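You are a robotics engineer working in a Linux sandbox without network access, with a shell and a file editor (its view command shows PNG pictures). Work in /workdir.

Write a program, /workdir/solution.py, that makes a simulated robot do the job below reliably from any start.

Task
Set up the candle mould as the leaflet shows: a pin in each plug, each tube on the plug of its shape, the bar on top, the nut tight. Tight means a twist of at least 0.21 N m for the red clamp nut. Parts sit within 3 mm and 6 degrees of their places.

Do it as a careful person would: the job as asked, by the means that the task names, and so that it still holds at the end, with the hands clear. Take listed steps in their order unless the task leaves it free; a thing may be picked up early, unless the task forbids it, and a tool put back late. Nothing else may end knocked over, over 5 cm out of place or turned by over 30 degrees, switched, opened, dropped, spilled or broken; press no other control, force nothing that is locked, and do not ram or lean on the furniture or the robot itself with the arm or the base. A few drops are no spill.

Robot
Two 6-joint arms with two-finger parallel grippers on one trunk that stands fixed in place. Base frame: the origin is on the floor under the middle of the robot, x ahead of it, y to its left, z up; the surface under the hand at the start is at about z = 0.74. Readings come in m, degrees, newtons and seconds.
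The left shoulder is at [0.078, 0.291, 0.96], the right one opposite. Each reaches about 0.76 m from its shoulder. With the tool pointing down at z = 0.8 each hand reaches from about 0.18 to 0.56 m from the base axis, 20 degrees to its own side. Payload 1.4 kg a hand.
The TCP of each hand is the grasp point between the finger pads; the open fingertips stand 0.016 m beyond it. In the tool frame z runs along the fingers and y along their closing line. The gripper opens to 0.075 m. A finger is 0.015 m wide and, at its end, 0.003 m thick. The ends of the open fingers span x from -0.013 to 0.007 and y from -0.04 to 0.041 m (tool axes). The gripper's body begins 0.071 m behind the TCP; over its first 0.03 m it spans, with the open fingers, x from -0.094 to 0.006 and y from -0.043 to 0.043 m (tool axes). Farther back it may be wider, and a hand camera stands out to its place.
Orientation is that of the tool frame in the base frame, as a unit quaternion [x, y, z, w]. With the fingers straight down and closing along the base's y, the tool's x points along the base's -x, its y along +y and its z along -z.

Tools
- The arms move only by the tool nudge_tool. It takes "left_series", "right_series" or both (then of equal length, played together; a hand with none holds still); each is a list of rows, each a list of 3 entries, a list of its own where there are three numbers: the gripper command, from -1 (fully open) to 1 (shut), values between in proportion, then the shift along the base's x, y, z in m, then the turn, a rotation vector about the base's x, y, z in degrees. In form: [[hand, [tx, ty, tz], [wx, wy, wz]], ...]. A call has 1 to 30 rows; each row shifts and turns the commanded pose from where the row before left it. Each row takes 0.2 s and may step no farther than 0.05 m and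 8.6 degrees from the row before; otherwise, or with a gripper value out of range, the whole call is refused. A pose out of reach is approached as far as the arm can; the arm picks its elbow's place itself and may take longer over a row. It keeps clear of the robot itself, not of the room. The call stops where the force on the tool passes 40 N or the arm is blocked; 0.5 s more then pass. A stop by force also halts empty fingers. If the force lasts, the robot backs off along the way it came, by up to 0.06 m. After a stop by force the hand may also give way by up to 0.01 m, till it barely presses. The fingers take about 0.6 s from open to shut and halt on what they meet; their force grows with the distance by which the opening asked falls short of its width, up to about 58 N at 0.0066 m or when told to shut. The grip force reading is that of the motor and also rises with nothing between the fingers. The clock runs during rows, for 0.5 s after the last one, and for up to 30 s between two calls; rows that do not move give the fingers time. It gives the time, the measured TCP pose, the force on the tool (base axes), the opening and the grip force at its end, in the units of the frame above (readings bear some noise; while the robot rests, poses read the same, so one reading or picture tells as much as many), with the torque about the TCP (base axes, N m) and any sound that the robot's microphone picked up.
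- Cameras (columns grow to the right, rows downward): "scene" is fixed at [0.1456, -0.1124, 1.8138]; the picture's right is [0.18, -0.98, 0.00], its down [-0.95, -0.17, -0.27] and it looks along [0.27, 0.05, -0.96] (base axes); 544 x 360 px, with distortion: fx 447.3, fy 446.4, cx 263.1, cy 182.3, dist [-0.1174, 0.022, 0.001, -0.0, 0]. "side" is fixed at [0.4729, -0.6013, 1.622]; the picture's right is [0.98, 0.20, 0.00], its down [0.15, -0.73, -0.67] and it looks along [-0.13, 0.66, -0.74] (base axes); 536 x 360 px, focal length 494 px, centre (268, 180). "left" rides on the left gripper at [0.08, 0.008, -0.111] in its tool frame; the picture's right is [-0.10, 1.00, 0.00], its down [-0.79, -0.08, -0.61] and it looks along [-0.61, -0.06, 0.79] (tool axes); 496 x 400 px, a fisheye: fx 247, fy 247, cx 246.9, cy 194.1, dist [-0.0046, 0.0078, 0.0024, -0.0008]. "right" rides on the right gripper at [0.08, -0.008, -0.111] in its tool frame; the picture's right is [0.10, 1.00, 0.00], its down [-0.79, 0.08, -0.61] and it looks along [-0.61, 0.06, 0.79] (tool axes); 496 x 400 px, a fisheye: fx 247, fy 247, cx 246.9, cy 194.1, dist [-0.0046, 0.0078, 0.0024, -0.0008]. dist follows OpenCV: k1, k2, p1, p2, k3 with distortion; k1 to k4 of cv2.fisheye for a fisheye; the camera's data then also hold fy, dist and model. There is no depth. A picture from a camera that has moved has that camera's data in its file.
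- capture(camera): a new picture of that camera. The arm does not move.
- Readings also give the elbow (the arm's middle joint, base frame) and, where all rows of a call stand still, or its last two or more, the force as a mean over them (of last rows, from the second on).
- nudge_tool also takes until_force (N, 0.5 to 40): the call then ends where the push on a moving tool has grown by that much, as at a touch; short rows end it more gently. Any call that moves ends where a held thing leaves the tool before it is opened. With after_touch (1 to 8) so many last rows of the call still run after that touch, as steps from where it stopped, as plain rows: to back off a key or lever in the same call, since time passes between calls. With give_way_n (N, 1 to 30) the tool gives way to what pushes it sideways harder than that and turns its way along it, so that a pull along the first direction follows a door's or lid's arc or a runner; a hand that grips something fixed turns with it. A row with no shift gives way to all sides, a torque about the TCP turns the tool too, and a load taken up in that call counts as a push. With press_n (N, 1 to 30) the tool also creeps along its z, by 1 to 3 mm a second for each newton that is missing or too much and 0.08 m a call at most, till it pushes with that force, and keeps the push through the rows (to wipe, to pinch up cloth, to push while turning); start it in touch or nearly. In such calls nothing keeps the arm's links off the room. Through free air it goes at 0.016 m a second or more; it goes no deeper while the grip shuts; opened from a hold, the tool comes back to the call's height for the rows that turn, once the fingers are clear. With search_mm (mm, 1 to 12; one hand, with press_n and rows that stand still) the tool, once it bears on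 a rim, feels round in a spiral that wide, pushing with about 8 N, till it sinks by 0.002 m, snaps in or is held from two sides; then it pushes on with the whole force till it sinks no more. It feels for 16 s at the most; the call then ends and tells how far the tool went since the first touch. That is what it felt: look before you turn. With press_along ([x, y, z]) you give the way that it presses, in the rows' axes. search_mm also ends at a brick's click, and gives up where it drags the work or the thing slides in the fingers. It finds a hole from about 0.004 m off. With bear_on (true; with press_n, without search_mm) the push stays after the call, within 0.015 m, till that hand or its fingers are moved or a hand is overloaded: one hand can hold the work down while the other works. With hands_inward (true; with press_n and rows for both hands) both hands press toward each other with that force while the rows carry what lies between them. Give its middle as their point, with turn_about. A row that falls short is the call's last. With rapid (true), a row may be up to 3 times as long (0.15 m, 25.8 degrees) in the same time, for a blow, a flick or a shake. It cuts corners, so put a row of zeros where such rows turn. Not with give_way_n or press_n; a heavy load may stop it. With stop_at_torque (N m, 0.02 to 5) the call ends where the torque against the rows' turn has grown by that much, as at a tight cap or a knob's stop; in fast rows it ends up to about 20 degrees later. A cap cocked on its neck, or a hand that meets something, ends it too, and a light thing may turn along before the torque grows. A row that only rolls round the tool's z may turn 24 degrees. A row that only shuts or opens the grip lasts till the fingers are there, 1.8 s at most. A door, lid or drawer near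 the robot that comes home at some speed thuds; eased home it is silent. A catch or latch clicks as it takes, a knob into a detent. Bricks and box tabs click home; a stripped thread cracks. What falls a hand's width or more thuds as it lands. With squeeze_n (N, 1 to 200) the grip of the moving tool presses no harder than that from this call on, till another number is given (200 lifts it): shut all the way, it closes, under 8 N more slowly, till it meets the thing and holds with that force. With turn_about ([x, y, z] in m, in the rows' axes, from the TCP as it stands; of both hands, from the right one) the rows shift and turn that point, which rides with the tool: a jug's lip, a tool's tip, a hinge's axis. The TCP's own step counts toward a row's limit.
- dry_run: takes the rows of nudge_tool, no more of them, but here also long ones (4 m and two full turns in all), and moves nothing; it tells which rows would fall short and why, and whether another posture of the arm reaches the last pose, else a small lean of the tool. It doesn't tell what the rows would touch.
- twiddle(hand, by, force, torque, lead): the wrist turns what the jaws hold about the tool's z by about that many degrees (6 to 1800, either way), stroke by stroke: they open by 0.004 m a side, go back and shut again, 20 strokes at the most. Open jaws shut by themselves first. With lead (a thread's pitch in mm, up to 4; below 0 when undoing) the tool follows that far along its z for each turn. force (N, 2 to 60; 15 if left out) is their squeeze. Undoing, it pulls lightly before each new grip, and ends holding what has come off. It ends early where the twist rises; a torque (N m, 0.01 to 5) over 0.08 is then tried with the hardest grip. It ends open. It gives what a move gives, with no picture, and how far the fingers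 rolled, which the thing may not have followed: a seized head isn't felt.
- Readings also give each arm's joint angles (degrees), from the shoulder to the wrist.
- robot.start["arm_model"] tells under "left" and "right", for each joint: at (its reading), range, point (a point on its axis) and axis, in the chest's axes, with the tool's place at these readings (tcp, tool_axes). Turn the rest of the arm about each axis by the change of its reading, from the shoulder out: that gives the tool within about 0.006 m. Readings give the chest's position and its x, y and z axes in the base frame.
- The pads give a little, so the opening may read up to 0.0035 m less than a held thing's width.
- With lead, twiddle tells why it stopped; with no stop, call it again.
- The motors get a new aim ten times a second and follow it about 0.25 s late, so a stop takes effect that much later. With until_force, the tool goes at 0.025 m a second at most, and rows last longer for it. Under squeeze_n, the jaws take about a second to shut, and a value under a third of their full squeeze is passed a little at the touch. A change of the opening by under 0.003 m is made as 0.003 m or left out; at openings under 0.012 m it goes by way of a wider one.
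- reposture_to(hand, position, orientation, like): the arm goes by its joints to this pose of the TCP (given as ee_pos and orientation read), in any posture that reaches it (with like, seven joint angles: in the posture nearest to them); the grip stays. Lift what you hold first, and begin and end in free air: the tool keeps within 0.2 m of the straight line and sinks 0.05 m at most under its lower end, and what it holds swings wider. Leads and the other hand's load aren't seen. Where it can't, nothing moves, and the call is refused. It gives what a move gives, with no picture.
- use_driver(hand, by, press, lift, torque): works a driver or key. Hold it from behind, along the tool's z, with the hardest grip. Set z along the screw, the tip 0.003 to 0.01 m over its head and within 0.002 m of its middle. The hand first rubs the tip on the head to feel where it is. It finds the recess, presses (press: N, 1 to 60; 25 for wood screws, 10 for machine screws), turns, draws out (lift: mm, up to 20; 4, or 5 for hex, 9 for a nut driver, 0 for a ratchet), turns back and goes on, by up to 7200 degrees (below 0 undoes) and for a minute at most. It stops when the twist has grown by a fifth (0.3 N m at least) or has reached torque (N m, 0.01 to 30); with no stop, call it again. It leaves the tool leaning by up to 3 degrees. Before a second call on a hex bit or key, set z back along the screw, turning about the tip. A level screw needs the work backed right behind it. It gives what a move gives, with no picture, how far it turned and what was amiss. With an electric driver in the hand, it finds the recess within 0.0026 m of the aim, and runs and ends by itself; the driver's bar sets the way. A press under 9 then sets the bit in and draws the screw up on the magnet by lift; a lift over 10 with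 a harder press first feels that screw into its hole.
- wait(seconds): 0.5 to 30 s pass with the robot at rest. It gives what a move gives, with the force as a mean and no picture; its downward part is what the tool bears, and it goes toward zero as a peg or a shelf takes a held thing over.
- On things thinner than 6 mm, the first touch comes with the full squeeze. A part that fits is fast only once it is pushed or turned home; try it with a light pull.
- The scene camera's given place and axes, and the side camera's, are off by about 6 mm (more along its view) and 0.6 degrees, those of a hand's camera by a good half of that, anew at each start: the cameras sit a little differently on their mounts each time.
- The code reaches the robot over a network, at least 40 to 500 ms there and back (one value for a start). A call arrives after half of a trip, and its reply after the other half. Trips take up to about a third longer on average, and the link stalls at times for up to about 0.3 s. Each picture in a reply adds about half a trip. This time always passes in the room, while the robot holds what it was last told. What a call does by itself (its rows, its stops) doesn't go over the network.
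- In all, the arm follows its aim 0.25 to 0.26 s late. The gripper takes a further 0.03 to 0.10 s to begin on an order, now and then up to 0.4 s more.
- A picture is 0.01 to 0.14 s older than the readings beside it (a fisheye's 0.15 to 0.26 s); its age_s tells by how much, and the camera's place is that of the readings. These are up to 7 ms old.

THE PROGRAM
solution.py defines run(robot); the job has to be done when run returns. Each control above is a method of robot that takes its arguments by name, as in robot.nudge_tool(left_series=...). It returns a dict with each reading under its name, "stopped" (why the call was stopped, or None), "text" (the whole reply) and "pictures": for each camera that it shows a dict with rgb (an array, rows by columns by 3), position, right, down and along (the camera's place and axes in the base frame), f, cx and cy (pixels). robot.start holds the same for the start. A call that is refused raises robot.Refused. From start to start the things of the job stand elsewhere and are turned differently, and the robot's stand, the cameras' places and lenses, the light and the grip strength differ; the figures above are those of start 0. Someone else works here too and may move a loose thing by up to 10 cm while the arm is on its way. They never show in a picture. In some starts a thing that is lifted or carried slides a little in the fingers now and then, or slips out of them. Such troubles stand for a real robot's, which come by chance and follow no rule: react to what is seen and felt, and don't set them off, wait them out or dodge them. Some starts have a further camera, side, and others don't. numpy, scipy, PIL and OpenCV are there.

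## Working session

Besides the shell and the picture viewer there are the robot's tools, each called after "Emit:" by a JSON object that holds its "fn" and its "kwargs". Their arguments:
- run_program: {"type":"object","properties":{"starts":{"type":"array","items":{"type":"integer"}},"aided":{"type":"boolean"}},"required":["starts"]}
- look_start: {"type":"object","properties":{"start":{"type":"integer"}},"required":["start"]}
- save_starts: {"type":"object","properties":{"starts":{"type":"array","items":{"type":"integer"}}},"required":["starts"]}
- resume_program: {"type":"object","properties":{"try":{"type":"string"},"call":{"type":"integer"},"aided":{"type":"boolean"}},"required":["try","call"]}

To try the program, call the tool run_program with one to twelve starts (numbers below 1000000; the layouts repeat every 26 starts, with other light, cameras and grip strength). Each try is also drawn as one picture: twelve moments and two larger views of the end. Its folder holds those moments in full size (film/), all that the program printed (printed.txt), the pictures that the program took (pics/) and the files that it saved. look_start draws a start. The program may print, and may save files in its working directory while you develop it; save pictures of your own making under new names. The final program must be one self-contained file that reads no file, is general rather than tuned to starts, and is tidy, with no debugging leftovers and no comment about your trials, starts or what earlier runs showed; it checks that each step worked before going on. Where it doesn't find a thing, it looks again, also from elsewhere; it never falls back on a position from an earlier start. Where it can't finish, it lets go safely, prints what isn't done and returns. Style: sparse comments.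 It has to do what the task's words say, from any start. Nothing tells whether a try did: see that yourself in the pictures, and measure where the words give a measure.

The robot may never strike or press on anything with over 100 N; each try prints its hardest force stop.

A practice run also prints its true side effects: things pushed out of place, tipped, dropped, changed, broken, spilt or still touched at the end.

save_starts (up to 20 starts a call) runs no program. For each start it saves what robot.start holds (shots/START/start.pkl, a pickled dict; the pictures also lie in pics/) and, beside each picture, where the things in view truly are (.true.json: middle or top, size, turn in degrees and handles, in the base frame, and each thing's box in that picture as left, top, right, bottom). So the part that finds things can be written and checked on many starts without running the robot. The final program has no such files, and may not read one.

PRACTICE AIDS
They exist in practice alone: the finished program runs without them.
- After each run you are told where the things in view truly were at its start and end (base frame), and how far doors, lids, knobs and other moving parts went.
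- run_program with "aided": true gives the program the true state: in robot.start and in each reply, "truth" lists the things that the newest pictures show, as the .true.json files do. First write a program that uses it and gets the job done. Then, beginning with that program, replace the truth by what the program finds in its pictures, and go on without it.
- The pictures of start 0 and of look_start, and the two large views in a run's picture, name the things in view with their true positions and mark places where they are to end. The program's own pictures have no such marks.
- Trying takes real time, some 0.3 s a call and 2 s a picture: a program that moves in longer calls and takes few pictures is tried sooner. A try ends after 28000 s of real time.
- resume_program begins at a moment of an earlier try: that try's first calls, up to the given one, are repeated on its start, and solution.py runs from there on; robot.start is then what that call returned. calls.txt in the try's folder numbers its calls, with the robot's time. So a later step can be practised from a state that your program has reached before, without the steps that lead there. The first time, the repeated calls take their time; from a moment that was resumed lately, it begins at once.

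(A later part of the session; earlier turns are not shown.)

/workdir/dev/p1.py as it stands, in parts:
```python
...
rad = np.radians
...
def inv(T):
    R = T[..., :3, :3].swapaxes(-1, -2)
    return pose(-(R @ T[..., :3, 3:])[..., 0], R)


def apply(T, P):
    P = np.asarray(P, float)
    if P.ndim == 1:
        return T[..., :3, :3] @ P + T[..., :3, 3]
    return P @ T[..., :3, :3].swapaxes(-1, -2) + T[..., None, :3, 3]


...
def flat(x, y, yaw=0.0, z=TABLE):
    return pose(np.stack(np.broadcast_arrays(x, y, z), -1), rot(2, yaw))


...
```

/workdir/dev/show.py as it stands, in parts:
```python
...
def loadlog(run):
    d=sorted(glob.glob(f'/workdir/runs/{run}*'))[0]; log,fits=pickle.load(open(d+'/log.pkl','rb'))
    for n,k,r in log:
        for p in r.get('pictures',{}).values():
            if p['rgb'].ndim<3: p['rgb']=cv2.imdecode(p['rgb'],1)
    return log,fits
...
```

Emit:
{"fn": "run_program", "kwargs": {"starts": [0,1,2,3,4,10,13,18], "aided": true}}

```text
start 0: the program ran to its end; ended at 1454 s after 463 calls; force stops 0; side effects: mould bar is still touched; picture: runs/020_start0/film.png
truly, at the start (base frame, m): wick pin middle [0.395, -0.145, 0.793], turned -57.0 degrees; wick pin middle [0.425, -0.126, 0.793], turned -57.0 degrees; wick pin middle [0.455, -0.106, 0.793], turned -57.0 degrees; wick pin middle [0.485, -0.087, 0.793], turned -57.0 degrees; round mould tube middle [0.568, 0.186, 0.775], turned 140.0 degrees; square mould tube middle [0.353, 0.316, 0.775], turned 22.0 degrees; oval mould tube middle [0.565, 0.085, 0.775], turned -101.0 degrees; hexagonal mould tube middle [0.517, 0.406, 0.775], turned 115.0 degrees; wick bar middle [0.331, 0.132, 0.745], turned 83.0 degrees; red clamp nut middle [0.558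, -0.028, 0.747], turned -121.0 degrees; indigo ring tile middle [0.349, -0.415, 0.754], turned -82.0 degrees; orange ring tile middle [0.349, -0.327, 0.754], turned -82.0 degrees; magenta ring tile middle [0.423, -0.415, 0.754], turned -98.0 degrees; candle mould base middle [0.48, 0.145, 0.796], turned -90.0 degrees; yellow ring tile middle [0.423, -0.327, 0.754], turned -98.0 degrees; green ring tile middle [0.349, -0.239, 0.754], turned -98.0 degrees
truly, at the end (base frame, m): wick pin middle [0.48, 0.047, 0.805], turned -29.0 degrees; wick pin middle [0.482, 0.101, 0.805], turned -52.0 degrees; wick pin middle [0.481, 0.188, 0.805], turned -45.0 degrees; wick pin middle [0.48, 0.244, 0.805], turned -31.0 degrees; round mould tube middle [0.48, 0.245, 0.795], turned 67.0 degrees; square mould tube middle [0.48, 0.189, 0.795], turned -89.0 degrees; oval mould tube middle [0.48, 0.101, 0.795], turned -90.0 degrees; hexagonal mould tube middle [0.48, 0.045, 0.795], turned 30.0 degrees; wick bar middle [0.48, 0.144, 0.855], turned 92.0 degrees; red clamp nut middle [0.558, -0.028, 0.747], turned -121.0 degrees; candle mould base middle [0.48, 0.145, 0.796], turned -90.0 degrees; leaflet middle [0.711, 0.145, 0.873], turned -90.0 degrees; wick pin block middle [0.437, -0.115, 0.753], turned -56.0 degrees; indigo ring tile middle [0.349, -0.415, 0.754], turned -82.0 degrees; orange ring tile middle [0.349, -0.327, 0.754], turned -82.0 degrees; magenta ring tile middle [0.423, -0.415, 0.754], turned -98.0 degrees
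[219 518s] ! trouble the fingers missed the hexagonal tube
[221 524s] ! moved hexagonal mould tube [0.517, 0.406, 0.775] -> [0.566, 0.433, 0.775] 115.0 113.0 tilt 0
[324 884s] ! trouble the bar does not go in
[394 1172s] ! trouble the bar does not go in
[461 1453s] ! trouble the bar does not go in
[461 1453s] ! 16, in set_bar |     self.insert(grasp, (2.5, -2.5, 3.5, -3.5)) |     ~~~~~~~~~~~^^^^^^^^^^^^^^^^^^^^^^^^^^^^^^^ |   File "solution.py", line 1570, in insert |     raise Trouble('the %s does not go in' % part.name) | <run_path>.Trouble: the bar d

start 1: the program ran to its end; ended at 1143 s after 522 calls; force stops 0; side effects: none; picture: runs/020_start1/film.png
truly, at the start (base frame, m): wick pin middle [0.406, -0.287, 0.793], turned -97.0 degrees; wick pin middle [0.442, -0.291, 0.793], turned -97.0 degrees; wick pin middle [0.478, -0.295, 0.793], turned -97.0 degrees; wick pin middle [0.514, -0.299, 0.793], turned -97.0 degrees; round mould tube middle [0.6, 0.209, 0.775], turned -155.0 degrees; square mould tube middle [0.518, 0.173, 0.775], turned 175.0 degrees; oval mould tube middle [0.39, 0.217, 0.775], turned 42.0 degrees; hexagonal mould tube middle [0.573, 0.089, 0.775], turned -1.0 degrees; wick bar middle [0.358, -0.043, 0.745], turned -78.0 degrees; red clamp nut middle [0.324, -0.246, 0.747], turned -68.0 degrees; green ring tile middle [0.349, -0.439, 0.754], turned -98.0 degrees; orange ring tile middle [0.349, -0.527, 0.754], turned -82.0 degrees; candle mould base middle [0.48, -0.055, 0.796], turned -90.0 degrees; indigo ring tile middle [0.349, -0.615, 0.754], turned -82.0 degrees; teal ring tile middle [0.423, -0.439, 0.754], turned -86.0 degrees; yellow ring tile middle [0.423, -0.527, 0.754], turned -98.0 degrees
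truly, at the end (base frame, m): wick pin middle [0.48, 0.044, 0.805], turned -51.0 degrees; wick pin middle [0.479, -0.011, 0.805], turned -71.0 degrees; wick pin middle [0.48, -0.1, 0.805], turned -76.0 degrees; wick pin middle [0.48, -0.156, 0.805], turned -90.0 degrees; round mould tube middle [0.48, 0.045, 0.795], turned 148.0 degrees; square mould tube middle [0.48, -0.011, 0.795], turned 89.0 degrees; oval mould tube middle [0.48, -0.099, 0.795], turned 90.0 degrees; hexagonal mould tube middle [0.48, -0.155, 0.795], turned -30.0 degrees; wick bar middle [0.48, -0.056, 0.835], turned -90.0 degrees; red clamp nut middle [0.48, -0.055, 0.847], turned 8.0 degrees; candle mould base middle [0.48, -0.055, 0.796], turned -90.0 degrees; leaflet middle [0.711, -0.055, 0.873], turned -90.0 degrees; wick pin block middle [0.458, -0.292, 0.753], turned -96.0 degrees; violet ring tile middle [0.497, -0.439, 0.754], turned -90.0 degrees; teal ring tile middle [0.423, -0.439, 0.754], turned -86.0 degrees; red ring tile middle [0.571, -0.439, 0.754], turned -86.0 degrees
[512 1113s] ! trouble the fingers missed the nut
[516 1128s] ! trouble the fingers missed the nut
[520 1142s] ! trouble the fingers missed the nut
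[520 1142s] ! raceback (most recent call last): |   File "solution.py", line 1799, in run |     try: f(*a); break |          ~^^^^ |   File "solution.py", line 1650, in tighten |     raise Trouble('the fingers missed the nut') | <run_path>.Trouble: the fingers

start 2: the program ran to its end; ended at 361 s after 169 calls; force stops 0; side effects: none; picture: runs/020_start2/film.png
truly, at the start (base frame, m): wick pin middle [0.38, -0.137, 0.793], turned -91.0 degrees; wick pin middle [0.416, -0.138, 0.793], turned -91.0 degrees; wick pin middle [0.452, -0.139, 0.793], turned -91.0 degrees; wick pin middle [0.488, -0.14, 0.793], turned -91.0 degrees; round mould tube middle [0.436, 0.225, 0.775], turned -139.0 degrees; square mould tube middle [0.642, 0.305, 0.775], turned 155.0 degrees; oval mould tube middle [0.561, 0.245, 0.775], turned -8.0 degrees; hexagonal mould tube middle [0.485, 0.305, 0.775], turned -118.0 degrees; wick bar middle [0.374, 0.048, 0.745], turned 98.0 degrees; red clamp nut middle [0.607, -0.093, 0.747], turned -137.0 degrees; orange ring tile middle [0.399, -0.427, 0.754], turned -82.0 degrees; indigo ring tile middle [0.399, -0.515, 0.754], turned -82.0 degrees; green ring tile middle [0.399, -0.339, 0.754], turned -98.0 degrees; yellow ring tile middle [0.473, -0.427, 0.754], turned -98.0 degrees; magenta ring tile middle [0.473, -0.515, 0.754], turned -98.0 degrees; teal ring tile middle [0.473, -0.339, 0.754], turned -86.0 degrees
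truly, at the end (base frame, m): wick pin middle [0.529, -0.055, 0.805], turned -73.0 degrees; wick pin middle [0.528, 0.001, 0.805], turned -75.0 degrees; wick pin middle [0.529, 0.088, 0.805], turned -75.0 degrees; wick pin middle [0.529, 0.144, 0.805], turned -61.0 degrees; round mould tube middle [0.436, 0.225, 0.775], turned -139.0 degrees; square mould tube middle [0.642, 0.304, 0.775], turned 156.0 degrees; oval mould tube middle [0.426, 0.077, 0.775], turned -91.0 degrees; hexagonal mould tube middle [0.485, 0.305, 0.775], turned -118.0 degrees; wick bar middle [0.374, 0.048, 0.745], turned 98.0 degrees; red clamp nut middle [0.607, -0.093, 0.747], turned -137.0 degrees; leaflet middle [0.752, 0.039, 0.873], turned -89.0 degrees; candle mould base middle [0.53, 0.045, 0.796], turned -90.0 degrees; indigo ring tile middle [0.399, -0.515, 0.754], turned -82.0 degrees; orange ring tile middle [0.399, -0.427, 0.754], turned -82.0 degrees; green ring tile middle [0.399, -0.339, 0.754], turned -98.0 degrees; magenta ring tile middle [0.473, -0.515, 0.754], turned -98.0 degrees
[78 190s] ! staged
[166 359s] ! trouble the square tube slipped out of the fingers
[167 360s] ! xception, another exception occurred: |  | Traceback (most recent call last): |   File "solution.py", line 1802, in run |     job.recover() |     ~~~~~~~~~~~^^ |   File "solution.py", line 1673, in recover |     raise RuntimeError('dropped') | Run

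start 3: the program ran to its end; ended at 259 s after 121 calls; force stops 0; side effects: none; picture: runs/020_start3/film.png
truly, at the start (base frame, m): wick pin middle [0.44, -0.191, 0.793], turned -96.0 degrees; wick pin middle [0.476, -0.195, 0.793], turned -96.0 degrees; wick pin middle [0.512, -0.198, 0.793], turned -96.0 degrees; wick pin middle [0.548, -0.202, 0.793], turned -96.0 degrees; round mould tube middle [0.472, 0.197, 0.775], turned -5.0 degrees; square mould tube middle [0.542, 0.207, 0.775], turned -42.0 degrees; oval mould tube middle [0.619, 0.004, 0.775], turned 122.0 degrees; hexagonal mould tube middle [0.384, 0.259, 0.775], turned -27.0 degrees; wick bar middle [0.374, -0.087, 0.745], turned -98.0 degrees; red clamp nut middle [0.477, -0.28, 0.747], turned -178.0 degrees; orange ring tile middle [0.399, -0.477, 0.754], turned -82.0 degrees; indigo ring tile middle [0.399, -0.565, 0.754], turned -82.0 degrees; green ring tile middle [0.399, -0.389, 0.754], turned -98.0 degrees; yellow ring tile middle [0.473, -0.477, 0.754], turned -98.0 degrees; magenta ring tile middle [0.473, -0.565, 0.754], turned -98.0 degrees; teal ring tile middle [0.473, -0.389, 0.754], turned -86.0 degrees
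truly, at the end (base frame, m): wick pin middle [0.529, -0.105, 0.805], turned -74.0 degrees; wick pin middle [0.531, -0.05, 0.805], turned -75.0 degrees; wick pin middle [0.529, 0.04, 0.805], turned -75.0 degrees; wick pin middle [0.546, -0.204, 0.793], turned -95.0 degrees; round mould tube middle [0.472, 0.197, 0.775], turned -5.0 degrees; square mould tube middle [0.542, 0.207, 0.775], turned -42.0 degrees; oval mould tube middle [0.619, 0.004, 0.775], turned 122.0 degrees; hexagonal mould tube middle [0.384, 0.259, 0.775], turned -27.0 degrees; wick bar middle [0.374, -0.087, 0.745], turned -98.0 degrees; red clamp nut middle [0.477, -0.28, 0.747], turned -178.0 degrees; wick pin block middle [0.491, -0.197, 0.753], turned -95.0 degrees; violet ring tile middle [0.547, -0.389, 0.754], turned -90.0 degrees; candle mould base middle [0.53, -0.005, 0.796], turned -90.0 degrees; teal ring tile middle [0.473, -0.389, 0.754], turned -86.0 degrees; red ring tile middle [0.621, -0.389, 0.754], turned -86.0 degrees; green ring tile middle [0.399, -0.389, 0.754], turned -98.0 degrees
[105 219s] ! trouble the pin block is not where it was
[112 239s] ! trouble the pin block is not where it was
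[119 258s] ! trouble the pin block is not where it was
[119 258s] ! ion.py", line 1403, in approach |     if self.sight(hand, part): |        ~~~~~~~~~~^^^^^^^^^^^^ |   File "solution.py", line 1387, in sight |     raise Trouble('the %s is not where it was' % thing.name) | <run_path>.Trouble: the pin block is not

start 4: the program ran to its end; ended at 509 s after 227 calls; force stops 0; side effects: none; picture: runs/020_start4/film.png
truly, at the start (base frame, m): wick pin middle [0.376, -0.024, 0.793], turned -145.0 degrees; wick pin middle [0.397, -0.053, 0.793], turned -145.0 degrees; wick pin middle [0.418, -0.083, 0.793], turned -145.0 degrees; wick pin middle [0.438, -0.112, 0.793], turned -145.0 degrees; round mould tube middle [0.398, 0.075, 0.775], turned 152.0 degrees; square mould tube middle [0.769, 0.143, 0.775], turned 98.0 degrees; oval mould tube middle [0.537, -0.127, 0.775], turned -49.0 degrees; hexagonal mould tube middle [0.742, 0.239, 0.775], turned 11.0 degrees; wick bar middle [0.567, 0.135, 0.745], turned -131.0 degrees; red clamp nut middle [0.596, -0.069, 0.747], turned -112.0 degrees; teal ring tile middle [0.272, -0.185, 0.754], turned -131.0 degrees; green ring tile middle [0.219, -0.133, 0.754], turned -143.0 degrees; violet ring tile middle [0.324, -0.238, 0.754], turned -135.0 degrees; wick pin block middle [0.408, -0.066, 0.753], turned -145.0 degrees; yellow ring tile middle [0.209, -0.247, 0.754], turned -143.0 degrees; orange ring tile middle [0.157, -0.195, 0.754], turned -127.0 degrees
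truly, at the end (base frame, m): wick pin middle [0.653, 0.118, 0.805], turned -120.0 degrees; wick pin middle [0.614, 0.078, 0.805], turned -120.0 degrees; wick pin middle [0.551, 0.016, 0.805], turned -120.0 degrees; wick pin middle [0.513, -0.027, 0.805], turned -135.0 degrees; round mould tube middle [0.398, 0.075, 0.775], turned 152.0 degrees; square mould tube middle [0.769, 0.143, 0.775], turned 98.0 degrees; oval mould tube middle [0.537, -0.127, 0.775], turned -49.0 degrees; hexagonal mould tube middle [0.742, 0.239, 0.775], turned 11.0 degrees; wick bar middle [0.503, 0.131, 0.745], turned 60.0 degrees; red clamp nut middle [0.596, -0.069, 0.747], turned -112.0 degrees; leaflet middle [0.22, -0.644, 0.873], turned -135.0 degrees; amber ring tile middle [0.252, -0.414, 0.754], turned -135.0 degrees; vermilion ring tile middle [0.2, -0.362, 0.754], turned -139.0 degrees; blue ring tile middle [0.314, -0.352, 0.754], turned -139.0 degrees; lime ring tile middle [0.262, -0.3, 0.754], turned -135.0 degrees; magenta ring tile middle [0.147, -0.31, 0.754], turned -143.0 degrees
[39 109s] ! trouble the nut is not where it was
[100 247s] ! staged
[162 374s] ! staged
[221 501s] ! trouble there is no grasp for the square tube
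[223 501s] ! trouble there is no grasp for the square tube
[225 501s] ! trouble there is no grasp for the square tube
[225 501s] ! .approach(part, goal, rough) |   File "solution.py", line 1729, in g |     r=f(s,*a,**k) |   File "solution.py", line 1398, in approach |     raise Trouble('there is no grasp for the %s' % part.name) | <run_path>.Trouble: there is no grasp for the

start 10: the program ran to its end; ended at 372 s after 154 calls; force stops 0; side effects: none; picture: runs/020_start10/film.png
truly, at the start (base frame, m): wick pin middle [0.393, -0.204, 0.793], turned -86.0 degrees; wick pin middle [0.429, -0.202, 0.793], turned -86.0 degrees; wick pin middle [0.465, -0.199, 0.793], turned -86.0 degrees; wick pin middle [0.5, -0.196, 0.793], turned -86.0 degrees; round mould tube middle [0.464, 0.187, 0.775], turned 4.0 degrees; square mould tube middle [0.542, 0.257, 0.775], turned 46.0 degrees; oval mould tube middle [0.609, 0.227, 0.775], turned 6.0 degrees; hexagonal mould tube middle [0.393, 0.26, 0.775], turned 113.0 degrees; wick bar middle [0.424, -0.008, 0.745], turned -104.0 degrees; red clamp nut middle [0.615, 0.01, 0.747], turned -66.0 degrees; orange ring tile middle [0.399, -0.477, 0.754], turned -82.0 degrees; green ring tile middle [0.399, -0.389, 0.754], turned -98.0 degrees; indigo ring tile middle [0.399, -0.565, 0.754], turned -82.0 degrees; yellow ring tile middle [0.473, -0.477, 0.754], turned -98.0 degrees; teal ring tile middle [0.473, -0.389, 0.754], turned -86.0 degrees; magenta ring tile middle [0.473, -0.565, 0.754], turned -98.0 degrees
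truly, at the end (base frame, m): wick pin middle [0.529, 0.095, 0.805], turned -30.0 degrees; wick pin middle [0.53, 0.038, 0.805], turned -60.0 degrees; wick pin middle [0.464, -0.198, 0.793], turned -87.0 degrees; wick pin middle [0.5, -0.196, 0.793], turned -87.0 degrees; round mould tube middle [0.464, 0.187, 0.775], turned 4.0 degrees; square mould tube middle [0.542, 0.257, 0.775], turned 46.0 degrees; oval mould tube middle [0.376, 0.155, 0.775], turned 45.0 degrees; hexagonal mould tube middle [0.393, 0.26, 0.775], turned 113.0 degrees; wick bar middle [0.424, -0.008, 0.745], turned -104.0 degrees; red clamp nut middle [0.39, 0.07, 0.747], turned -51.0 degrees; wick pin block middle [0.445, -0.197, 0.753], turned -87.0 degrees; teal ring tile middle [0.473, -0.389, 0.754], turned -86.0 degrees; green ring tile middle [0.399, -0.389, 0.754], turned -98.0 degrees; candle mould base middle [0.53, -0.005, 0.796], turned -90.0 degrees; violet ring tile middle [0.547, -0.389, 0.754], turned -90.0 degrees; red ring tile middle [0.621, -0.389, 0.754], turned -86.0 degrees
[60 155s] ! staged
[84 215s] ! staged
[138 330s] ! trouble the pin block is not where it was
[145 350s] ! trouble the pin block is not where it was
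[152 370s] ! trouble the pin block is not where it was
[152 370s] ! ion.py", line 1403, in approach |     if self.sight(hand, part): |        ~~~~~~~~~~^^^^^^^^^^^^ |   File "solution.py", line 1387, in sight |     raise Trouble('the %s is not where it was' % thing.name) | <run_path>.Trouble: the pin block is not

start 13: the program ran to its end; ended at 313 s after 147 calls; force stops 0; side effects: none; picture: runs/020_start13/film.png
truly, at the start (base frame, m): wick pin middle [0.481, -0.136, 0.793], turned -98.0 degrees; wick pin middle [0.517, -0.142, 0.793], turned -98.0 degrees; wick pin middle [0.552, -0.147, 0.793], turned -98.0 degrees; wick pin middle [0.588, -0.152, 0.793], turned -98.0 degrees; round mould tube middle [0.431, 0.35, 0.775], turned 91.0 degrees; square mould tube middle [0.399, 0.214, 0.775], turned -75.0 degrees; oval mould tube middle [0.595, 0.332, 0.775], turned -15.0 degrees; hexagonal mould tube middle [0.517, 0.375, 0.775], turned -112.0 degrees; wick bar middle [0.414, -0.05, 0.745], turned -96.0 degrees; red clamp nut middle [0.441, 0.115, 0.747], turned 88.0 degrees; indigo ring tile middle [0.399, -0.465, 0.754], turned -82.0 degrees; orange ring tile middle [0.399, -0.377, 0.754], turned -82.0 degrees; green ring tile middle [0.399, -0.289, 0.754], turned -98.0 degrees; magenta ring tile middle [0.473, -0.465, 0.754], turned -98.0 degrees; yellow ring tile middle [0.473, -0.377, 0.754], turned -98.0 degrees; candle mould base middle [0.53, 0.095, 0.796], turned -90.0 degrees
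truly, at the end (base frame, m): wick pin middle [0.529, -0.006, 0.805], turned -73.0 degrees; wick pin middle [0.532, 0.051, 0.805], turned -76.0 degrees; wick pin middle [0.531, 0.139, 0.805], turned -89.0 degrees; wick pin middle [0.587, -0.153, 0.793], turned -98.0 degrees; round mould tube middle [0.431, 0.35, 0.775], turned 91.0 degrees; square mould tube middle [0.399, 0.214, 0.775], turned -75.0 degrees; oval mould tube middle [0.595, 0.332, 0.775], turned -15.0 degrees; hexagonal mould tube middle [0.517, 0.375, 0.775], turned -112.0 degrees; wick bar middle [0.414, -0.05, 0.745], turned -96.0 degrees; red clamp nut middle [0.441, 0.115, 0.747], turned 88.0 degrees; wick pin block middle [0.533, -0.144, 0.753], turned -98.0 degrees; violet ring tile middle [0.547, -0.289, 0.754], turned -90.0 degrees; red ring tile middle [0.621, -0.289, 0.754], turned -86.0 degrees; lime ring tile middle [0.547, -0.377, 0.754], turned -90.0 degrees; blue ring tile middle [0.621, -0.377, 0.754], turned -94.0 degrees; candle mould base middle [0.53, 0.095, 0.796], turned -90.0 degrees
[130 268s] ! trouble the pin block is not where it was
[138 290s] ! trouble the pin block is not where it was
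[145 312s] ! trouble the pin block is not where it was
[145 312s] ! ion.py", line 1403, in approach |     if self.sight(hand, part): |        ~~~~~~~~~~^^^^^^^^^^^^ |   File "solution.py", line 1387, in sight |     raise Trouble('the %s is not where it was' % thing.name) | <run_path>.Trouble: the pin block is not

start 18: the program ran to its end; ended at 241 s after 109 calls; force stops 0; side effects: mould pin0 is still touched; mould pin0 does not stay where it was left; picture: runs/020_start18/film.png
truly, at the start (base frame, m): wick pin middle [0.486, -0.032, 0.793], turned -120.0 degrees; wick pin middle [0.517, -0.051, 0.793], turned -120.0 degrees; wick pin middle [0.548, -0.069, 0.793], turned -120.0 degrees; wick pin middle [0.579, -0.087, 0.793], turned -120.0 degrees; round mould tube middle [0.43, 0.483, 0.775], turned 51.0 degrees; square mould tube middle [0.699, 0.44, 0.775], turned -155.0 degrees; oval mould tube middle [0.386, 0.242, 0.775], turned -178.0 degrees; hexagonal mould tube middle [0.562, 0.408, 0.775], turned 12.0 degrees; wick bar middle [0.449, 0.274, 0.745], turned -86.0 degrees; red clamp nut middle [0.374, 0.064, 0.747], turned 36.0 degrees; indigo ring tile middle [0.399, -0.365, 0.754], turned -82.0 degrees; orange ring tile middle [0.399, -0.277, 0.754], turned -82.0 degrees; magenta ring tile middle [0.473, -0.365, 0.754], turned -98.0 degrees; yellow ring tile middle [0.473, -0.277, 0.754], turned -98.0 degrees; green ring tile middle [0.399, -0.189, 0.754], turned -98.0 degrees; vermilion ring tile middle [0.547, -0.365, 0.754], turned -94.0 degrees
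truly, at the end (base frame, m): wick pin middle [0.531, 0.297, 0.82], turned -91.0 degrees; wick pin middle [0.517, -0.051, 0.793], turned -120.0 degrees; wick pin middle [0.548, -0.069, 0.793], turned -120.0 degrees; wick pin middle [0.579, -0.087, 0.793], turned -120.0 degrees; round mould tube middle [0.43, 0.483, 0.775], turned 51.0 degrees; square mould tube middle [0.435, 0.098, 0.775], turned -162.0 degrees; oval mould tube middle [0.386, 0.242, 0.775], turned -178.0 degrees; hexagonal mould tube middle [0.562, 0.408, 0.775], turned 12.0 degrees; wick bar middle [0.449, 0.274, 0.745], turned -86.0 degrees; red clamp nut middle [0.374, 0.064, 0.747], turned 36.0 degrees; candle mould base middle [0.53, 0.195, 0.796], turned -90.0 degrees; leaflet middle [0.753, 0.177, 0.873], turned -89.0 degrees; wick pin block middle [0.532, -0.058, 0.753], turned -120.0 degrees; indigo ring tile middle [0.399, -0.365, 0.754], turned -82.0 degrees; magenta ring tile middle [0.473, -0.365, 0.754], turned -98.0 degrees; orange ring tile middle [0.399, -0.277, 0.754], turned -82.0 degrees
[56 137s] ! staged
[80 187s] ! trouble the pin does not go home
[92 211s] ! trouble the pin does not go home
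[107 241s] ! trouble the pin does not go home
[107 241s] ! solution.py", line 1600, in set_pin |     self.press_home(grasp) |     ~~~~~~~~~~~~~~~^^^^^^^ |   File "solution.py", line 1577, in press_home |     raise Trouble('the %s does not go home' % grasp.hand.load.name) | <run_path>.Trouble: the pin does
```

```bash
cd /workdir/runs; t(){ awk -v a=$2 -v b=$3 '{n=substr($1,2)+0} n>=a&&n<=b' $1*/trace.txt | cut -c1-${4:-170}; }; declare -f t > /tmp/t.sh; t 020_start0 205 226 | grep -v "fit [bop]"; echo; t 020_start0 240 290 | grep -v "fit [^bc]"
```

```text
[206 490s]   gap 53.0 -> 52.8 force 0.0
[207 493s]    line True [ 0.3  0.2 -1.8  0.3  0.3 -0.2]
[208 493s]     fit crown q 0.64 sup 47 sur 1 [-0.   0.4  0.6  0.   0.  -0.1]
[208 493s]     fit round tube q 0.59 sup 53 sur 1 [ 0.1  0.   1.2 -0.7  0.2 -0.1]
[208 493s] left (array([0. , 0. , 0.2]), 157.0, 0)
[208 493s] ==== step 8 set_tube ['hexagonal tube']
[209 493s]     fit nut q 0.86 sup 43 sur 0 [ 0.4 -0.5 -0.1  0.  -0.   0.1]
[210 496s]   gap 59.0 -> 58.8 force 0.1
[212 504s]   travel left [-0.9  0.4 -2.1 -0.2  0.1 -0.2]
[213 504s]     fit hexagonal tube q 0.61 sup 47 sur 2 [ 0.9  1.5  0.4  0.4  0.  -1.3]
[214 507s]    line True [-1.4 -0.8 -2.8 -0.1  0.3  0.2]
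[215 507s]     fit hexagonal tube q 0.63 sup 48 sur 2 [ 0.8 -1.3  0.6  0.3 -0.1 -0.3]
[216 510s]    line True [-0.8  0.1 -0.  -0.   0.3  0.2]
[216 510s] grasp hexagonal tube cost 1.7 left tilt 15 pinch [ 0.  0. 45.] 
[217 513s]    line True [-0.4 -0.6 -0.2 -0.1  0.  -0.1]
[218 517s]   gap 0.0 -> 0.0 force 40.3
[219 518s]   gap 59.0 -> 58.8 force 0.0
[219 518s] ! trouble the fingers missed the hexagonal tube
[220 524s]    line True [-0.5 -1.1 -1.9 -0.3  0.3 -0.1]
[221 524s] ! moved hexagonal mould tube [0.517, 0.406, 0.775] -> [0.566, 0.433, 0.775] 115.0 113.0 tilt 0
[221 524s]     fit nut q 0.85 sup 42 sur 0 [-0.  -0.  -0.1  0.  -0.   0.1]
[221 524s]     fit hexagonal tube q 0.09 sup 8 sur 6 [ 4.9  5.4  0.5 -0.1  0.1 -0.9]
[221 524s]     fit hexagonal tube q 0.75 sup 60 sur 1 [0.9 1.9 0.2 0.1 0.  0.8]
[221 524s]     fit hexagonal tube q 0.18 sup 14 sur 1 [-2.2  1.1 -0.1 -0.  -0.   0.4]
[222 527s]   gap 59.0 -> 58.8 force 0.0
[223 530s]   travel left [-1.6 -0.4  0.4 -0.2 -0.   0.1]
[224 530s]     fit hexagonal tube q 0.59 sup 45 sur 5 [ 3.   1.8  1.5  0.3 -0.2 -0.6]
[225 533s]    line True [-1.8 -1.4 -1.9 -0.2  0.3  0.1]
[226 533s]     fit hexagonal tube q 0.60 sup 46 sur 3 [-0.9 -1.   0.8  0.4 -0.2  0.2]
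[226 533s] grasp hexagonal tube cost 1.9 left tilt 20 pinch [ 0.  0. 52.] 

[240 568s]    line True [-0.2 -0.5  3.3  0.1  0.1 -0.1]
[240 568s]  push to -3.6 [-0.4  0.3 -0.3  0.1 -0.1 -0.1] F [-0.6, -0.3, 3.2]
[242 572s]   gap 50.0 -> 49.5 force 0.1
[243 575s]    line True [-1.3  0.3 -2.1  0.1  0.3  0. ]
[244 575s]     fit base q 0.57 sup 9 sur 0 [-0.6 -0.2  0.1 -0.  -0.  -0.1]
[244 575s]     fit crown q 0.47 sup 25 sur 7 [-0.1  0.2  1.1 -0.2  0.1 -0.3]
[244 575s] left (array([0. , 0. , 0.2]), 120.0, 0)
[244 575s] ==== step 9 set_bar ['bar']
[245 575s]     fit bar q 0.95 sup 103 sur 0 [-0.  -0.   0.1  0.  -0.   0. ]
[246 579s]   gap 34.0 -> 33.6 force 0.0
[247 583s]   travel left [-0.4  0.7 -1.2  0.1  0.3 -0.1]
[248 583s]     fit bar q 0.79 sup 85 sur 0 [-0.1  0.6  0.4 -0.2  0.   0. ]
[249 586s]    line True [-1.   1.7 -0.   0.5  0.3  0. ]
[250 586s]     fit bar q 0.71 sup 71 sur 0 [ 0.4 -0.   0.3 -0.2  0.   0.1]
[251 589s]    line True [-1.3  0.4 -0.3  0.1  0.2 -0. ]
[251 589s] grasp bar cost 2.5 left tilt 5 pinch [0. 0. 8.] 
[252 592s]    line True [-1.1  0.8 -1.2  0.1  0.3 -0.2]
[253 594s]    line True [ 0.8 -1.4 -0.2 -0.1 -0.2  0.1]
[254 596s]    line True [-0.9  0.8  0.5  0.   0.1 -0.2]
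[255 598s]    line True [-1.3  0.4 -1.   0.2  0.2 -0.1]
[256 599s]   gap 0.0 -> 17.4 force 58.3
[257 603s]    line True [ 0.2 -0.8 -0.1 -0.1 -0.1 -0. ]
[258 605s]    line True [-0.6  0.3 -1.8  0.1  0.2  0. ]
[259 605s]     fit bar q 0.51 sup 32 sur 2 [-0.1  0.6  0.1 -1.7  0.3  0. ]
[259 605s]     fit bar q 0.52 sup 33 sur 0 [-0.   0.6  0.2 -1.9  0.3  0. ]
[259 605s]  check [-12.2 149.3 -42.8   0.4   1.6  -7.7] gap 17.4 hold [ 0.7 -0.1 -1.1  0.1 -1.7  0. ] err [ 1.9  0.3 -1. ] (173.0, 0)
[260 610s]   travel left [ 1.  -1.  -0.2 -0.  -0.2 -0.3]
[261 610s]     fit bar q 0.63 sup 40 sur 1 [-0.1  0.6 -0.1 -1.5 -0.   0.1]
[261 610s]     fit base q 0.59 sup 15 sur 1 [-0.1  1.5 -0.1 -0.   0.  -0.3]
[261 610s]     fit crown q 0.60 sup 30 sur 8 [ 0.5 -1.   0.3 -0.   0.4  0. ]
[261 610s]  check [-1.1 22.9 46.5 -0.6 -0.  -0. ] gap 17.4 hold [ 0.6 -0.1 -0.9  0.  -1.5 -0.1] err [-0.1  1.  -0.7] (183.0, 1)
[262 613s]    line True [-0.1 -1.1 -0.1  0.1 -0.2  0.2]
[263 616s]    line True [ 0.   1.3  0.9  0.1 -0.   0.3]
[264 616s]     fit bar q 0.64 sup 40 sur 1 [-0.1  0.6 -0.1 -1.5 -0.1  0.1]
[264 616s]     fit base q 0.59 sup 13 sur 1 [ 0.9  1.7 -0.2 -0.   0.1 -0.1]
[264 616s]     fit crown q 0.60 sup 31 sur 7 [ 0.5 -1.8  0.4  0.1  0.4  0.1]
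[264 616s]  check [ 1.6 24.4 31.9 -0.1 -0.1  0.3] gap 17.4 hold [ 0.6 -0.  -0.9  0.  -1.5 -0.1] err [ 0.6  0.4 -0.3] (183.0, 2)
[265 619s]    line True [-0.1 -0.5 -0.  -0.  -0.1  0.1]
[266 622s]    line True [ 0.4 -0.4  6.2 -0.2 -0.2  0.2]
[266 622s]  push to 13.0 [-0.5 -0.4 19.2 -0.2  0.2  0.2] F [5.1, -3.1, 5.0]
[267 629s]  turn at 19.2 True [ 2.3  2.1 19.3  0.7 -0.3 -0.1] F [-4.2, 0.2, 0.4] Tz -0.04
[268 636s]  turn at 19.3 True [-1.1  1.7 18.2 -0.1  0.4 -0.6] F [-5.3, 3.7, -0.5] Tz -0.05
[269 643s]  turn at 18.2 True [ 4.4  1.9 18.1  0.1 -1.4 -0.3] F [-4.6, -0.9, 1.0] Tz -0.04
[270 650s]  turn at 18.1 True [-3.2  1.  17.9 -0.4  1.3 -0.6] F [-5.6, 5.0, 1.0] Tz -0.05
[271 652s]    line True [ 0.9 -0.1 -1.  -0.  -0.1 -0.1]
[272 655s]    line True [ 1.1  0.2 -0.   0.1  0.1  0.1]
[273 655s]     fit bar q 0.60 sup 38 sur 2 [-0.1  0.5  0.  -1.9 -0.1  0. ]
[273 655s]     fit bar q 0.60 sup 39 sur 0 [-0.1  0.6  0.  -2.1 -0.1  0.1]
[273 655s]     fit base q 0.61 sup 14 sur 1 [-1.   1.2 -0.1 -0.   0.  -0.2]
[273 655s]     fit crown q 0.68 sup 32 sur 8 [ 0.4 -1.2  0.3 -0.   0.4  0.1]
[273 655s]  check [-0.1 21.2 31.1  0.1  0.3  0.1] gap 17.4 hold [ 0.6 -0.  -1.   0.  -1.9 -0. ] err [-0.   1.2 -0.1] (183.0, 1)
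[274 658s]    line True [ 0.6 -0.7 -0.1 -0.1 -0.   0.1]
[275 661s]    line True [ 0.9  0.1  5.7 -0.1 -0.4  0.1]
[275 661s]  push to 13.0 [ 0.  -1.  18.7 -0.4  0.1  0.1] F [3.0, -2.5, 5.0]
[276 668s]  turn at 18.7 True [ 2.3  0.8 19.4  0.6 -0.3 -0.1] F [-2.1, -0.7, 2.3] Tz -0.07
[277 675s]  turn at 19.4 True [-1.2  0.3 18.1  0.   0.3 -0.5] F [-0.7, 0.6, 3.4] Tz -0.04
[278 682s]  turn at 18.1 True [ 4.3  1.1 18.2  0.5 -1.5 -0.3] F [-5.1, -0.3, 1.2] Tz -0.05
[279 689s]  turn at 18.2 True [-2.4  0.8 18.1 -0.4  0.9 -0.5] F [-4.8, 3.0, 2.3] Tz -0.02
[280 691s]    line True [ 1.1  0.2 -0.  -0.1 -0.3 -0.3]
[281 694s]    line True [-0.5  0.4 -0.4  0.2  0.1 -0.2]
[282 694s]     fit bar q 0.59 sup 38 sur 2 [-0.1  0.3 -0.2 -2.2 -0.1  0. ]
[282 694s]     fit bar q 0.60 sup 38 sur 0 [-0.1  0.4 -0.2 -2.8 -0.1  0.1]
[282 694s]     fit base q 0.53 sup 12 sur 0 [ 0.1  0.6 -0.1 -0.   0.  -0. ]
[282 694s]     fit crown q 0.62 sup 32 sur 7 [ 0.4 -1.1  0.6 -0.   0.4  0.1]
[282 694s]  check [ 0.8 24.1 30.1  0.1  0.2 -0.3] gap 17.4 hold [ 0.4 -0.  -0.8  0.  -2.2 -0. ] err [ 0.8  1.1 -0.1] (182.0, 1)
[283 697s]    line True [-0.6 -0.6 -0.   0.1 -0.1 -0.1]
[284 700s]    line True [-1.1  0.4  7.8  0.1  0.   0. ]
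[284 700s]  push to 13.0 [ 2.   1.1 20.8  0.  -0.1  0. ] F [-1.7, -0.8, 4.4]
[285 707s]  turn at 20.8 True [10.3  4.6 21.7  1.  -1.8 -0. ] F [-5.5, 2.2, 0.8] Tz -0.07
[286 714s]  turn at 21.7 True [-0.6  3.5 19.9 -0.3  1.9 -0.5] F [-5.0, 3.0, 0.2] Tz -0.02
[287 721s]  turn at 19.9 True [11.6  6.6 21.2  1.  -2.2  0.1] F [-5.4, 2.1, 1.2] Tz -0.05
[288 728s]  turn at 21.2 True [-5.2  4.8 19.9 -0.7  3.3 -0.7] F [-5.3, 2.6, 2.0] Tz -0.06
[289 731s]    line True [-0.3 -1.4  0.3 -0.2 -0.1 -0.4]
[290 733s]    line True [0.7 0.7 0.1 0.1 0.1 0. ]
```

```bash
cd /workdir/runs; grep -h "left (" 020_start*/trace.txt | cut -c1-80 | head -60; cd ../dev; cat > pins.py <<'E'
from show import *
log,_=loadlog(sys.argv[1]); last=None
for i,(n,k,r) in enumerate(log):
    if n=='capture':
        b=[t for t in r['truth'] if 'mould base' in t['name']]
        if b: B=flat(*b[0]['centre'][:2],rad(b[0]['yaw'])%np.pi)
        p=sorted((tuple((apply(inv(B),np.array(t['centre']))[:2]*1e3).round().astype(int).tolist()),t['tilt']) for t in r['truth'] if t['name']=='wick pin' and t['centre'][2]>.8 and t['centre'][2]<.808)
        if p!=last and p: print(i,p)
        last=p or last
E
python3 pins.py 020_start0 | head -60
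```

```text
[59 156s] left (array([0. , 1. , 0.2]), 47.0, 1)
[85 213s] left (array([1. , 0. , 0.2]), 28.0, 1)
[112 280s] left (array([-1. ,  0. ,  0.2]), 59.0, 1)
[138 337s] left (array([-1. ,  1. ,  0.2]), 59.0, 2)
[162 391s] left (array([0. , 0. , 0.2]), 1.0, 0)
[184 439s] left (array([0. , 0. , 0.2]), 0.0, 0)
[208 493s] left (array([0. , 0. , 0.2]), 157.0, 0)
[244 575s] left (array([0. , 0. , 0.2]), 120.0, 0)
[57 134s] left (array([1. , 1. , 0.2]), 45.0, 2)
[81 179s] left (array([ 0. , -1. ,  0.2]), 15.0, 2)
[105 222s] left (array([-0. , -2. ,  0.2]), 14.0, 2)
[129 264s] left (array([ 0. , -2. ,  0.2]), 0.0, 3)
[152 314s] left (array([0. , 0. , 0.2]), 179.0, 0)
[183 384s] left (array([-0. ,  0. ,  0.2]), 180.0, 0)
[211 442s] left (array([1. , 0. , 1.2]), 237.0, 2)
[244 512s] left (array([0. , 0. , 0.2]), 60.0, 0)
[275 586s] left (array([-1. ,  0. ,  0.2]), 0.0, 0)
[106 261s] left (array([-0. ,  1. ,  0.2]), 60.0, 2)
[132 313s] left (array([-1. ,  0. ,  0.2]), 30.0, 2)
[71 159s] left (array([-1. ,  1. ,  0.2]), 17.0, 2)
[97 207s] left (array([ 0. , -2. ,  0.2]), 14.0, 3)
[126 261s] left (array([ 0. , -1. ,  0.2]), 1.0, 2)
[56 136s] left (array([0. , 1. , 0.2]), 17.0, 1)
[100 233s] left (array([0. , 2. , 0.2]), 15.0, 3)
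[128 286s] left (array([-1. ,  1. ,  0.2]), 15.0, 2)
[153 334s] left (array([-1. ,  1. ,  0.2]), 29.0, 2)
[55 130s] left (array([0. , 1. , 0.2]), 16.0, 2)
[78 170s] left (array([-1. , -1. ,  0.2]), 15.0, 2)
[101 212s] left (array([1. , 1. , 0.2]), 15.0, 2)
[72 182s] left (array([0.4, 1.4, 0.2]), 15.0, 3)
[137 325s] left (array([0.5, 0.7, 0.2]), 15.0, 2)
[187 429s] left (array([0.2, 1.4, 0.2]), 15.0, 3)
[217 491s] left (array([-1.1, -2.1,  0.2]), 0.0, 3)
59 [((-100, 1), 1)]
85 [((-100, 1), 1), ((-43, 0), 1)]
112 [((-100, 1), 1), ((-43, 0), 1), ((43, 0), 1)]
138 [((-100, 1), 1), ((-43, 0), 1), ((43, 0), 1), ((99, 1), 2)]
244 [((-100, 1), 1), ((-43, 0), 1), ((43, 0), 1), ((99, 1), 3)]
273 [((-100, 0), 0), ((-44, -1), 1), ((43, -1), 2), ((98, 0), 2)]
282 [((-100, -2), 3), ((-45, -1), 2), ((43, -1), 3), ((99, 0), 2)]
291 [((-98, 0), 3), ((-44, -2), 3), ((43, -1), 3), ((99, -2), 3)]
300 [((-99, -2), 3), ((-44, -2), 3), ((43, -1), 3), ((98, 0), 2)]
309 [((-100, -1), 2), ((-44, -2), 2), ((42, -1), 3), ((98, 0), 3)]
318 [((-100, -1), 2), ((-44, -2), 2), ((42, -1), 3), ((98, -1), 3)]
328 [((-100, -2), 2), ((-44, -2), 2), ((43, -1), 3), ((98, -1), 3)]
343 [((-100, -1), 2), ((-44, -2), 2), ((43, -1), 3), ((98, -1), 3)]
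352 [((-100, 2), 3), ((-44, -2), 3), ((43, -1), 3), ((99, -1), 3)]
361 [((-100, 2), 3), ((-44, -2), 2), ((43, -1), 3), ((98, 0), 3)]
370 [((-100, 0), 0), ((-43, -2), 3), ((43, -1), 3), ((98, 0), 3)]
379 [((-101, -1), 2), ((-44, -2), 2), ((43, -1), 3), ((99, 1), 2)]
388 [((-100, -1), 1), ((-44, -1), 2), ((43, -1), 3), ((99, 1), 2)]
398 [((-100, -1), 1), ((-44, -1), 2), ((43, -1), 3), ((98, 1), 3)]
419 [((-100, -1), 2), ((-44, -2), 2), ((43, -1), 3), ((98, 1), 3)]
428 [((-99, 0), 2), ((-44, -2), 3), ((43, -1), 3), ((98, 0), 3)]
437 [((-99, -1), 3), ((-44, -2), 3), ((43, -1), 3), ((99, 0), 3)]
446 [((-100, -1), 2), ((-44, -2), 3), ((43, -1), 3), ((99, 0), 2)]
455 [((-100, -1), 1), ((-44, -1), 2), ((43, -1), 3), ((99, 0), 3)]
462 [((-98, 0), 2), ((-44, -2), 3), ((43, -1), 3), ((99, 0), 2)]
```

```bash
cd /workdir/runs; . /tmp/t.sh; t 020_start0 35 86 200| grep -v "fit [^p]"; t 020_start18 60 82 200 | grep -v "fit [^pb]"
```

```text
[35 103s]   gap 20.0 -> 20.4 force 0.0
[36 109s]   travel right [ 0.7 -1.2 -0.4 -0.3 -0.2 -0.1]
[37 109s]     fit pin block q 0.79 sup 57 sur 1 [ 0.9  0.8 -0.6  0.   0.1  0.1]
[37 109s]     fit pin q 0.73 sup 23 sur 7 [-0.   0.2  0.6  1.3  2.5  0. ]
[38 112s]    line True [ 0.5  0.6 -0.6  0.1 -0.  -0.1]
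[39 112s]     fit pin block q 0.79 sup 56 sur 1 [-0.2 -0.3 -1.1 -0.   0.1  0.1]
[39 112s]     fit pin q 0.67 sup 21 sur 7 [ 0.   0.3  0.6  1.2  2.7 -0. ]
[39 112s] grasp pin cost 1.2 right tilt 35 pinch [ 0.  0. 55.] 
[40 116s]    line True [ 0.7 -0.4  0.3 -0.1  0.  -0.3]
[41 118s]   gap 0.0 -> 2.7 force 58.4
[42 121s]    line True [-2.1 -0.8 -2.  -0.1  0.2  0.1]
[43 123s]    line True [-1.8 -1.  -1.7 -0.3  0.4  0.2]
[44 123s]     fit pin q 0.68 sup 14 sur 0 [ 0.1  0.2  0.1  0.1 -0.1 -0. ]
[44 123s]  check [-192.7   88.9   33.6    3.1   -0.5  -12. ] gap 2.7 hold [ 0.4  0.1  0.  -0.  -0.1  0. ] err [-0.4 -0.5 -1.7] (34.0, 3)
[45 129s]   travel right [ 0.4  2.7  1.6  0.3 -0.2 -0.1]
[46 129s]     fit pin q 0.71 sup 14 sur 0 [-0.2  0.2 -0.1  0.   0.1 -0. ]
[46 129s]  check [ 2.8 -0.4 47.4 -0.1 -0.1 -0.1] gap 2.7 hold [ 0.5  0.2  0.1 -0.   0.   0. ] err [-0.3 -0.3 -0.8] (46.0, 0)
[47 132s]    line True [-0.   0.7  0.   0.2  0.1  0.1]
[48 132s]  check [ 1.7  0.4 25.6  0.  -0.2  0.2] gap 2.7 hold [ 0.5  0.2  0.1 -0.   0.   0. ] err [ 0.5 -0.6 -1.6] (47.0, 0)
[49 134s]    line True [ 0.9 -0.1  0.8 -0.1 -0.2  0. ]
[50 137s]    line True [ 0.4 -0.3 -1.7 -0.1 -0.  -0.1]
[51 139s]    line True [-0.3 -0.8 -1.6 -0.   0.2 -0.2]
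[52 141s]    line True [-1.1  0.2 -1.  -0.1  0.2  0. ]
[53 144s]    line True [ 0.4  0.3  2.9  0.2 -0.1  0.2]
[53 144s]  push to 7.0 [ 0.6 -0.5  9.9 -0.1 -0.2  0.2] F [-0.4, 0.8, 2.6]
[54 146s]    line True [-0.5  1.3  0.2  0.3  0.   0. ]
[54 146s]  push to 2.0 [ 1.6  0.5  2.2  0.  -0.3  0. ] F [0.0, 0.3, 2.0]
[55 149s]    line True [-0.6  1.1  3.3  0.2 -0.1 -0.1]
[55 149s]  push to -5.0 [ 1.3  0.5 -1.7 -0.1 -0.2 -0.1] F [-5.6, -3.3, 1.1]
[57 152s]   gap 14.0 -> 13.5 force 0.0
[58 156s]    line True [-0.6 -1.2 -3.3 -0.1  0.5 -0.1]
[59 156s]     fit pin q 0.45 sup 14 sur 5 [-0.5 -0.8 -1.1 -0.7 -3.1  0.1]
[59 156s] left (array([0. , 1. , 0.2]), 47.0, 1)
[59 156s] ==== step 2 set_pin ['pin']
[61 161s]   gap 20.0 -> 19.5 force 0.1
[62 164s]   travel right [-0.3 -0.6 -0.6 -0.2  0.1 -0.2]
[63 164s]     fit pin block q 0.73 sup 37 sur 1 [-1.3 -1.5 -0.6 -0.   0.   0.5]
[63 164s]     fit pin q 0.79 sup 25 sur 9 [-0.   0.4  0.7  1.4  3.   0. ]
[64 167s]    line True [ 1.   0.7 -0.3 -0.  -0.3 -0. ]
[65 167s]     fit pin block q 0.75 sup 39 sur 0 [-0.2 -0.7 -0.5 -0.1  0.1 -0. ]
[65 167s]     fit pin q 0.63 sup 20 sur 9 [-0.   0.3  0.7  1.5  2.9 -0. ]
[65 167s] grasp pin cost 1.4 right tilt 40 pinch [ 0.  0. 55.] 
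[66 171s]    line True [ 0.6 -0.1 -1.6 -0.2 -0.1  0.1]
[67 173s]   gap 0.0 -> 2.7 force 57.6
[68 176s]    line True [-0.9 -0.5 -0.9 -0.   0.4  0.2]
[69 179s]    line True [-0.6 -0.3 -1.5 -0.2  0.3  0. ]
[70 179s]     fit pin q 0.69 sup 14 sur 0 [ 0.3  0.2 -0.   0.2 -0.1 -0. ]
[70 179s]  check [-230.    58.    35.5    3.5   -1.4    3.9] gap 2.7 hold [-0.8 -0.1 -1.4 -0.1 -0.1  0.1] err [-1.   0.3 -0.8] (34.0, 4)
[71 185s]   travel right [-0.1  1.9  6.1  0.5 -0.2  0. ]
[72 185s]     fit pin q 0.51 sup 10 sur 2 [-1.2 -0.9 -1.2 -0.5  0.8 -0. ]
[72 185s]     fit pin q 0.54 sup 12 sur 1 [ 3.3  2.4 -4.9  1.7 -2.9 -0.1]
[72 185s]  check [ 4.9 -2.4 46.5 -3.2 -2.1  0.2] gap 2.7 hold [ 2.   0.3  2.8  0.  -3.4  0. ] err [ 0.3  0.1 -4.8] (30.0, 0)
[73 189s]    line True [ 0.   0.2 -0.3  0.1  0.1  0. ]
[74 189s]  check [-0.  -0.6 26.4  0.2 -0.1 -0.2] gap 2.7 hold [ 2.   0.3  2.8  0.  -3.4  0. ] err [-0.1  0.2 -4.8] (30.0, 4)
[75 191s]    line True [-0.3  0.4 -2.9 -0.   0.1  0. ]
[76 193s]    line True [ 0.1 -1.3 -1.1 -0.2  0.1 -0.1]
[77 196s]    line True [ 1.3  1.9  2.3  0.3 -0.4  0.1]
[78 198s]    line True [ 0.1 -0.2  0.8  0.1 -0.  -0.1]
[79 200s]    line True [ 1.   0.8  1.1  0.3 -0.  -0.2]
[79 200s]  push to 7.0 [ 1.1 -1.   8.1 -0.  -0.3 -0.2] F [0.2, 1.9, 1.3]
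[80 203s]    line True [ 0.7  1.8  1.   0.4 -0.2 -0. ]
[80 203s]  push to 2.0 [ 2.2 -0.9  3.1 -0.2 -0.4  0. ] F [0.7, 0.4, 1.3]
[81 206s]    line True [ 1.   0.9  3.7  0.2 -0.4  0. ]
[81 206s]  push to -5.0 [ 1.1 -1.5 -1.2 -0.4 -0.2  0. ] F [-5.0, -4.1, 1.0]
[83 209s]   gap 14.0 -> 13.5 force 0.0
[84 213s]    line True [ 0.3 -0.1  0.6  0.2  0.2 -0.1]
[85 213s]     fit pin q 0.59 sup 19 sur 3 [-0.1 -0.3 -0.7 -1.5 -1.9  0. ]
[85 213s] left (array([1. , 0. , 0.2]), 28.0, 1)
[85 213s] ==== step 3 set_pin ['pin']
[86 213s]     fit pin block q 0.78 sup 47 sur 0 [-0.6  0.1 -0.2  0.   0.  -0.3]
[60 147s]    line True [ 1.9 -1.6  1.9 -0.2 -0.2  0.1]
[61 147s]     fit pin block q 0.77 sup 55 sur 2 [-0.6  0.   1.4 -0.  -0.   0. ]
[61 147s]     fit pin q 0.52 sup 17 sur 4 [-0.7 -1.1 -0.1 -1.5  0.6 -0. ]
[62 149s]    line True [-0.2  0.1 -2.4  0.2  0.2  0.1]
[62 149s] grasp pin cost 1.2 left tilt 35 pinch [ 0.  0. 55.] 
[63 152s]    line True [-0.3  0.5 -0.5  0.1  0.4  0.1]
[64 154s]   gap 0.0 -> 2.7 force 55.3
[65 156s]    line True [-1.6  0.8 -2.4  0.1  0.1 -0. ]
[66 158s]    line True [-0.5  0.4 -1.2  0.1  0.1 -0. ]
[67 158s]     fit pin q 0.57 sup 11 sur 1 [ 1.1 -0.5  0.6 -0.3 -0.7  0. ]
[67 158s]     fit pin q 0.56 sup 17 sur 5 [  8.3  -5.2  -6.1  -8.1 -14.3   1. ]
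[67 158s]  check [-331.8   39.3   28.5  -15.4    5.7  -28.9] gap 2.7 hold [  8.7  -0.4   3.3  -0.4 -16.5  -0.3] err [ 0.4  4.6 -8.5] (-30.0, 2)
[68 165s]   travel left [-0.6  0.7  5.8 -0.1 -0.7  0. ]
[69 165s]     fit pin q 0.88 sup 21 sur 2 [ 1.1 -0.1  0.3 -0.5 -0.5 -0.1]
[69 165s]     fit base q 0.63 sup 129 sur 5 [-0.7 -0.2 -1.3  0.1  0.4 -0. ]
[69 165s]  check [ 1.  -1.5 53.1 -1.6  0.7 -0.1] gap 2.7 hold [  8.   -0.    3.3   0.  -17.   -0.4] err [ 0.5  5.7 -9.1] (-1.0, 17)
[70 168s]    line True [-0.9  0.2  1.  -0.   0.  -0. ]
[71 168s]     fit base q 0.60 sup 120 sur 2 [ 0.6  0.3 -0.1  0.1  0.3 -0.1]
[71 168s]  check [-0.1  1.5 25.9  0.1 -0.   0. ] gap 2.7 hold [  8.   -0.    3.3   0.  -17.   -0.4] err [-0.1  6.4 -8.3] (-1.0, 18)
[72 170s]    line True [-1.1 -0.4 -0.7  0.   0.1  0.1]
[73 172s]    line True [-1.2  0.7 -0.9  0.1  0.4  0.1]
[74 173s]    line True [-1.2 -0.6 -0.9 -0.   0.3 -0.2]
[75 175s]    line True [ 2.2  0.8  2.1  0.2 -0.4  0.2]
[76 178s]    line True [-0.6 -0.4 -1.5 -0.   0.3 -0.1]
[76 178s]  push to 7.0 [-0.4  0.9  5.5  0.3  0.  -0.1] F [-1.0, -0.2, 1.2]
[77 180s]    line True [-0.8 -0.7  2.7 -0.   0.3 -0.1]
[77 180s]  push to 2.0 [-0.7  1.1  4.7  0.3  0.  -0.1] F [1.9, -0.1, 4.8]
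[78 182s]    line True [-0.4  0.5  9.8  0.   0.1  0. ]
[78 182s]  push to -5.0 [ 0.6  0.5  4.8  0.1 -0.   0. ] F [4.2, 0.0, 4.5]
[79 185s]    line True [-0.4 -0.   9.1  0.  -0.1  0.2]
[79 185s]  push to -5.0 [-0.   0.4  4.1 -0.1 -0.   0.2] F [-0.8, 0.4, 6.3]
[80 187s]    line True [ 0.1 -0.8  9.2 -0.  -0.2  0.1]
[80 187s]  push to -5.0 [-0.8 -0.2  4.2 -0.2  0.   0.1] F [-0.1, -0.1, 7.5]
[80 187s] ! trouble the pin does not go home
[81 188s]   gap 0.0 -> 2.7 force 54.8
[82 193s]    line True [-0.2 -0.5 -1.  -0.   0.1 -0.1]
```

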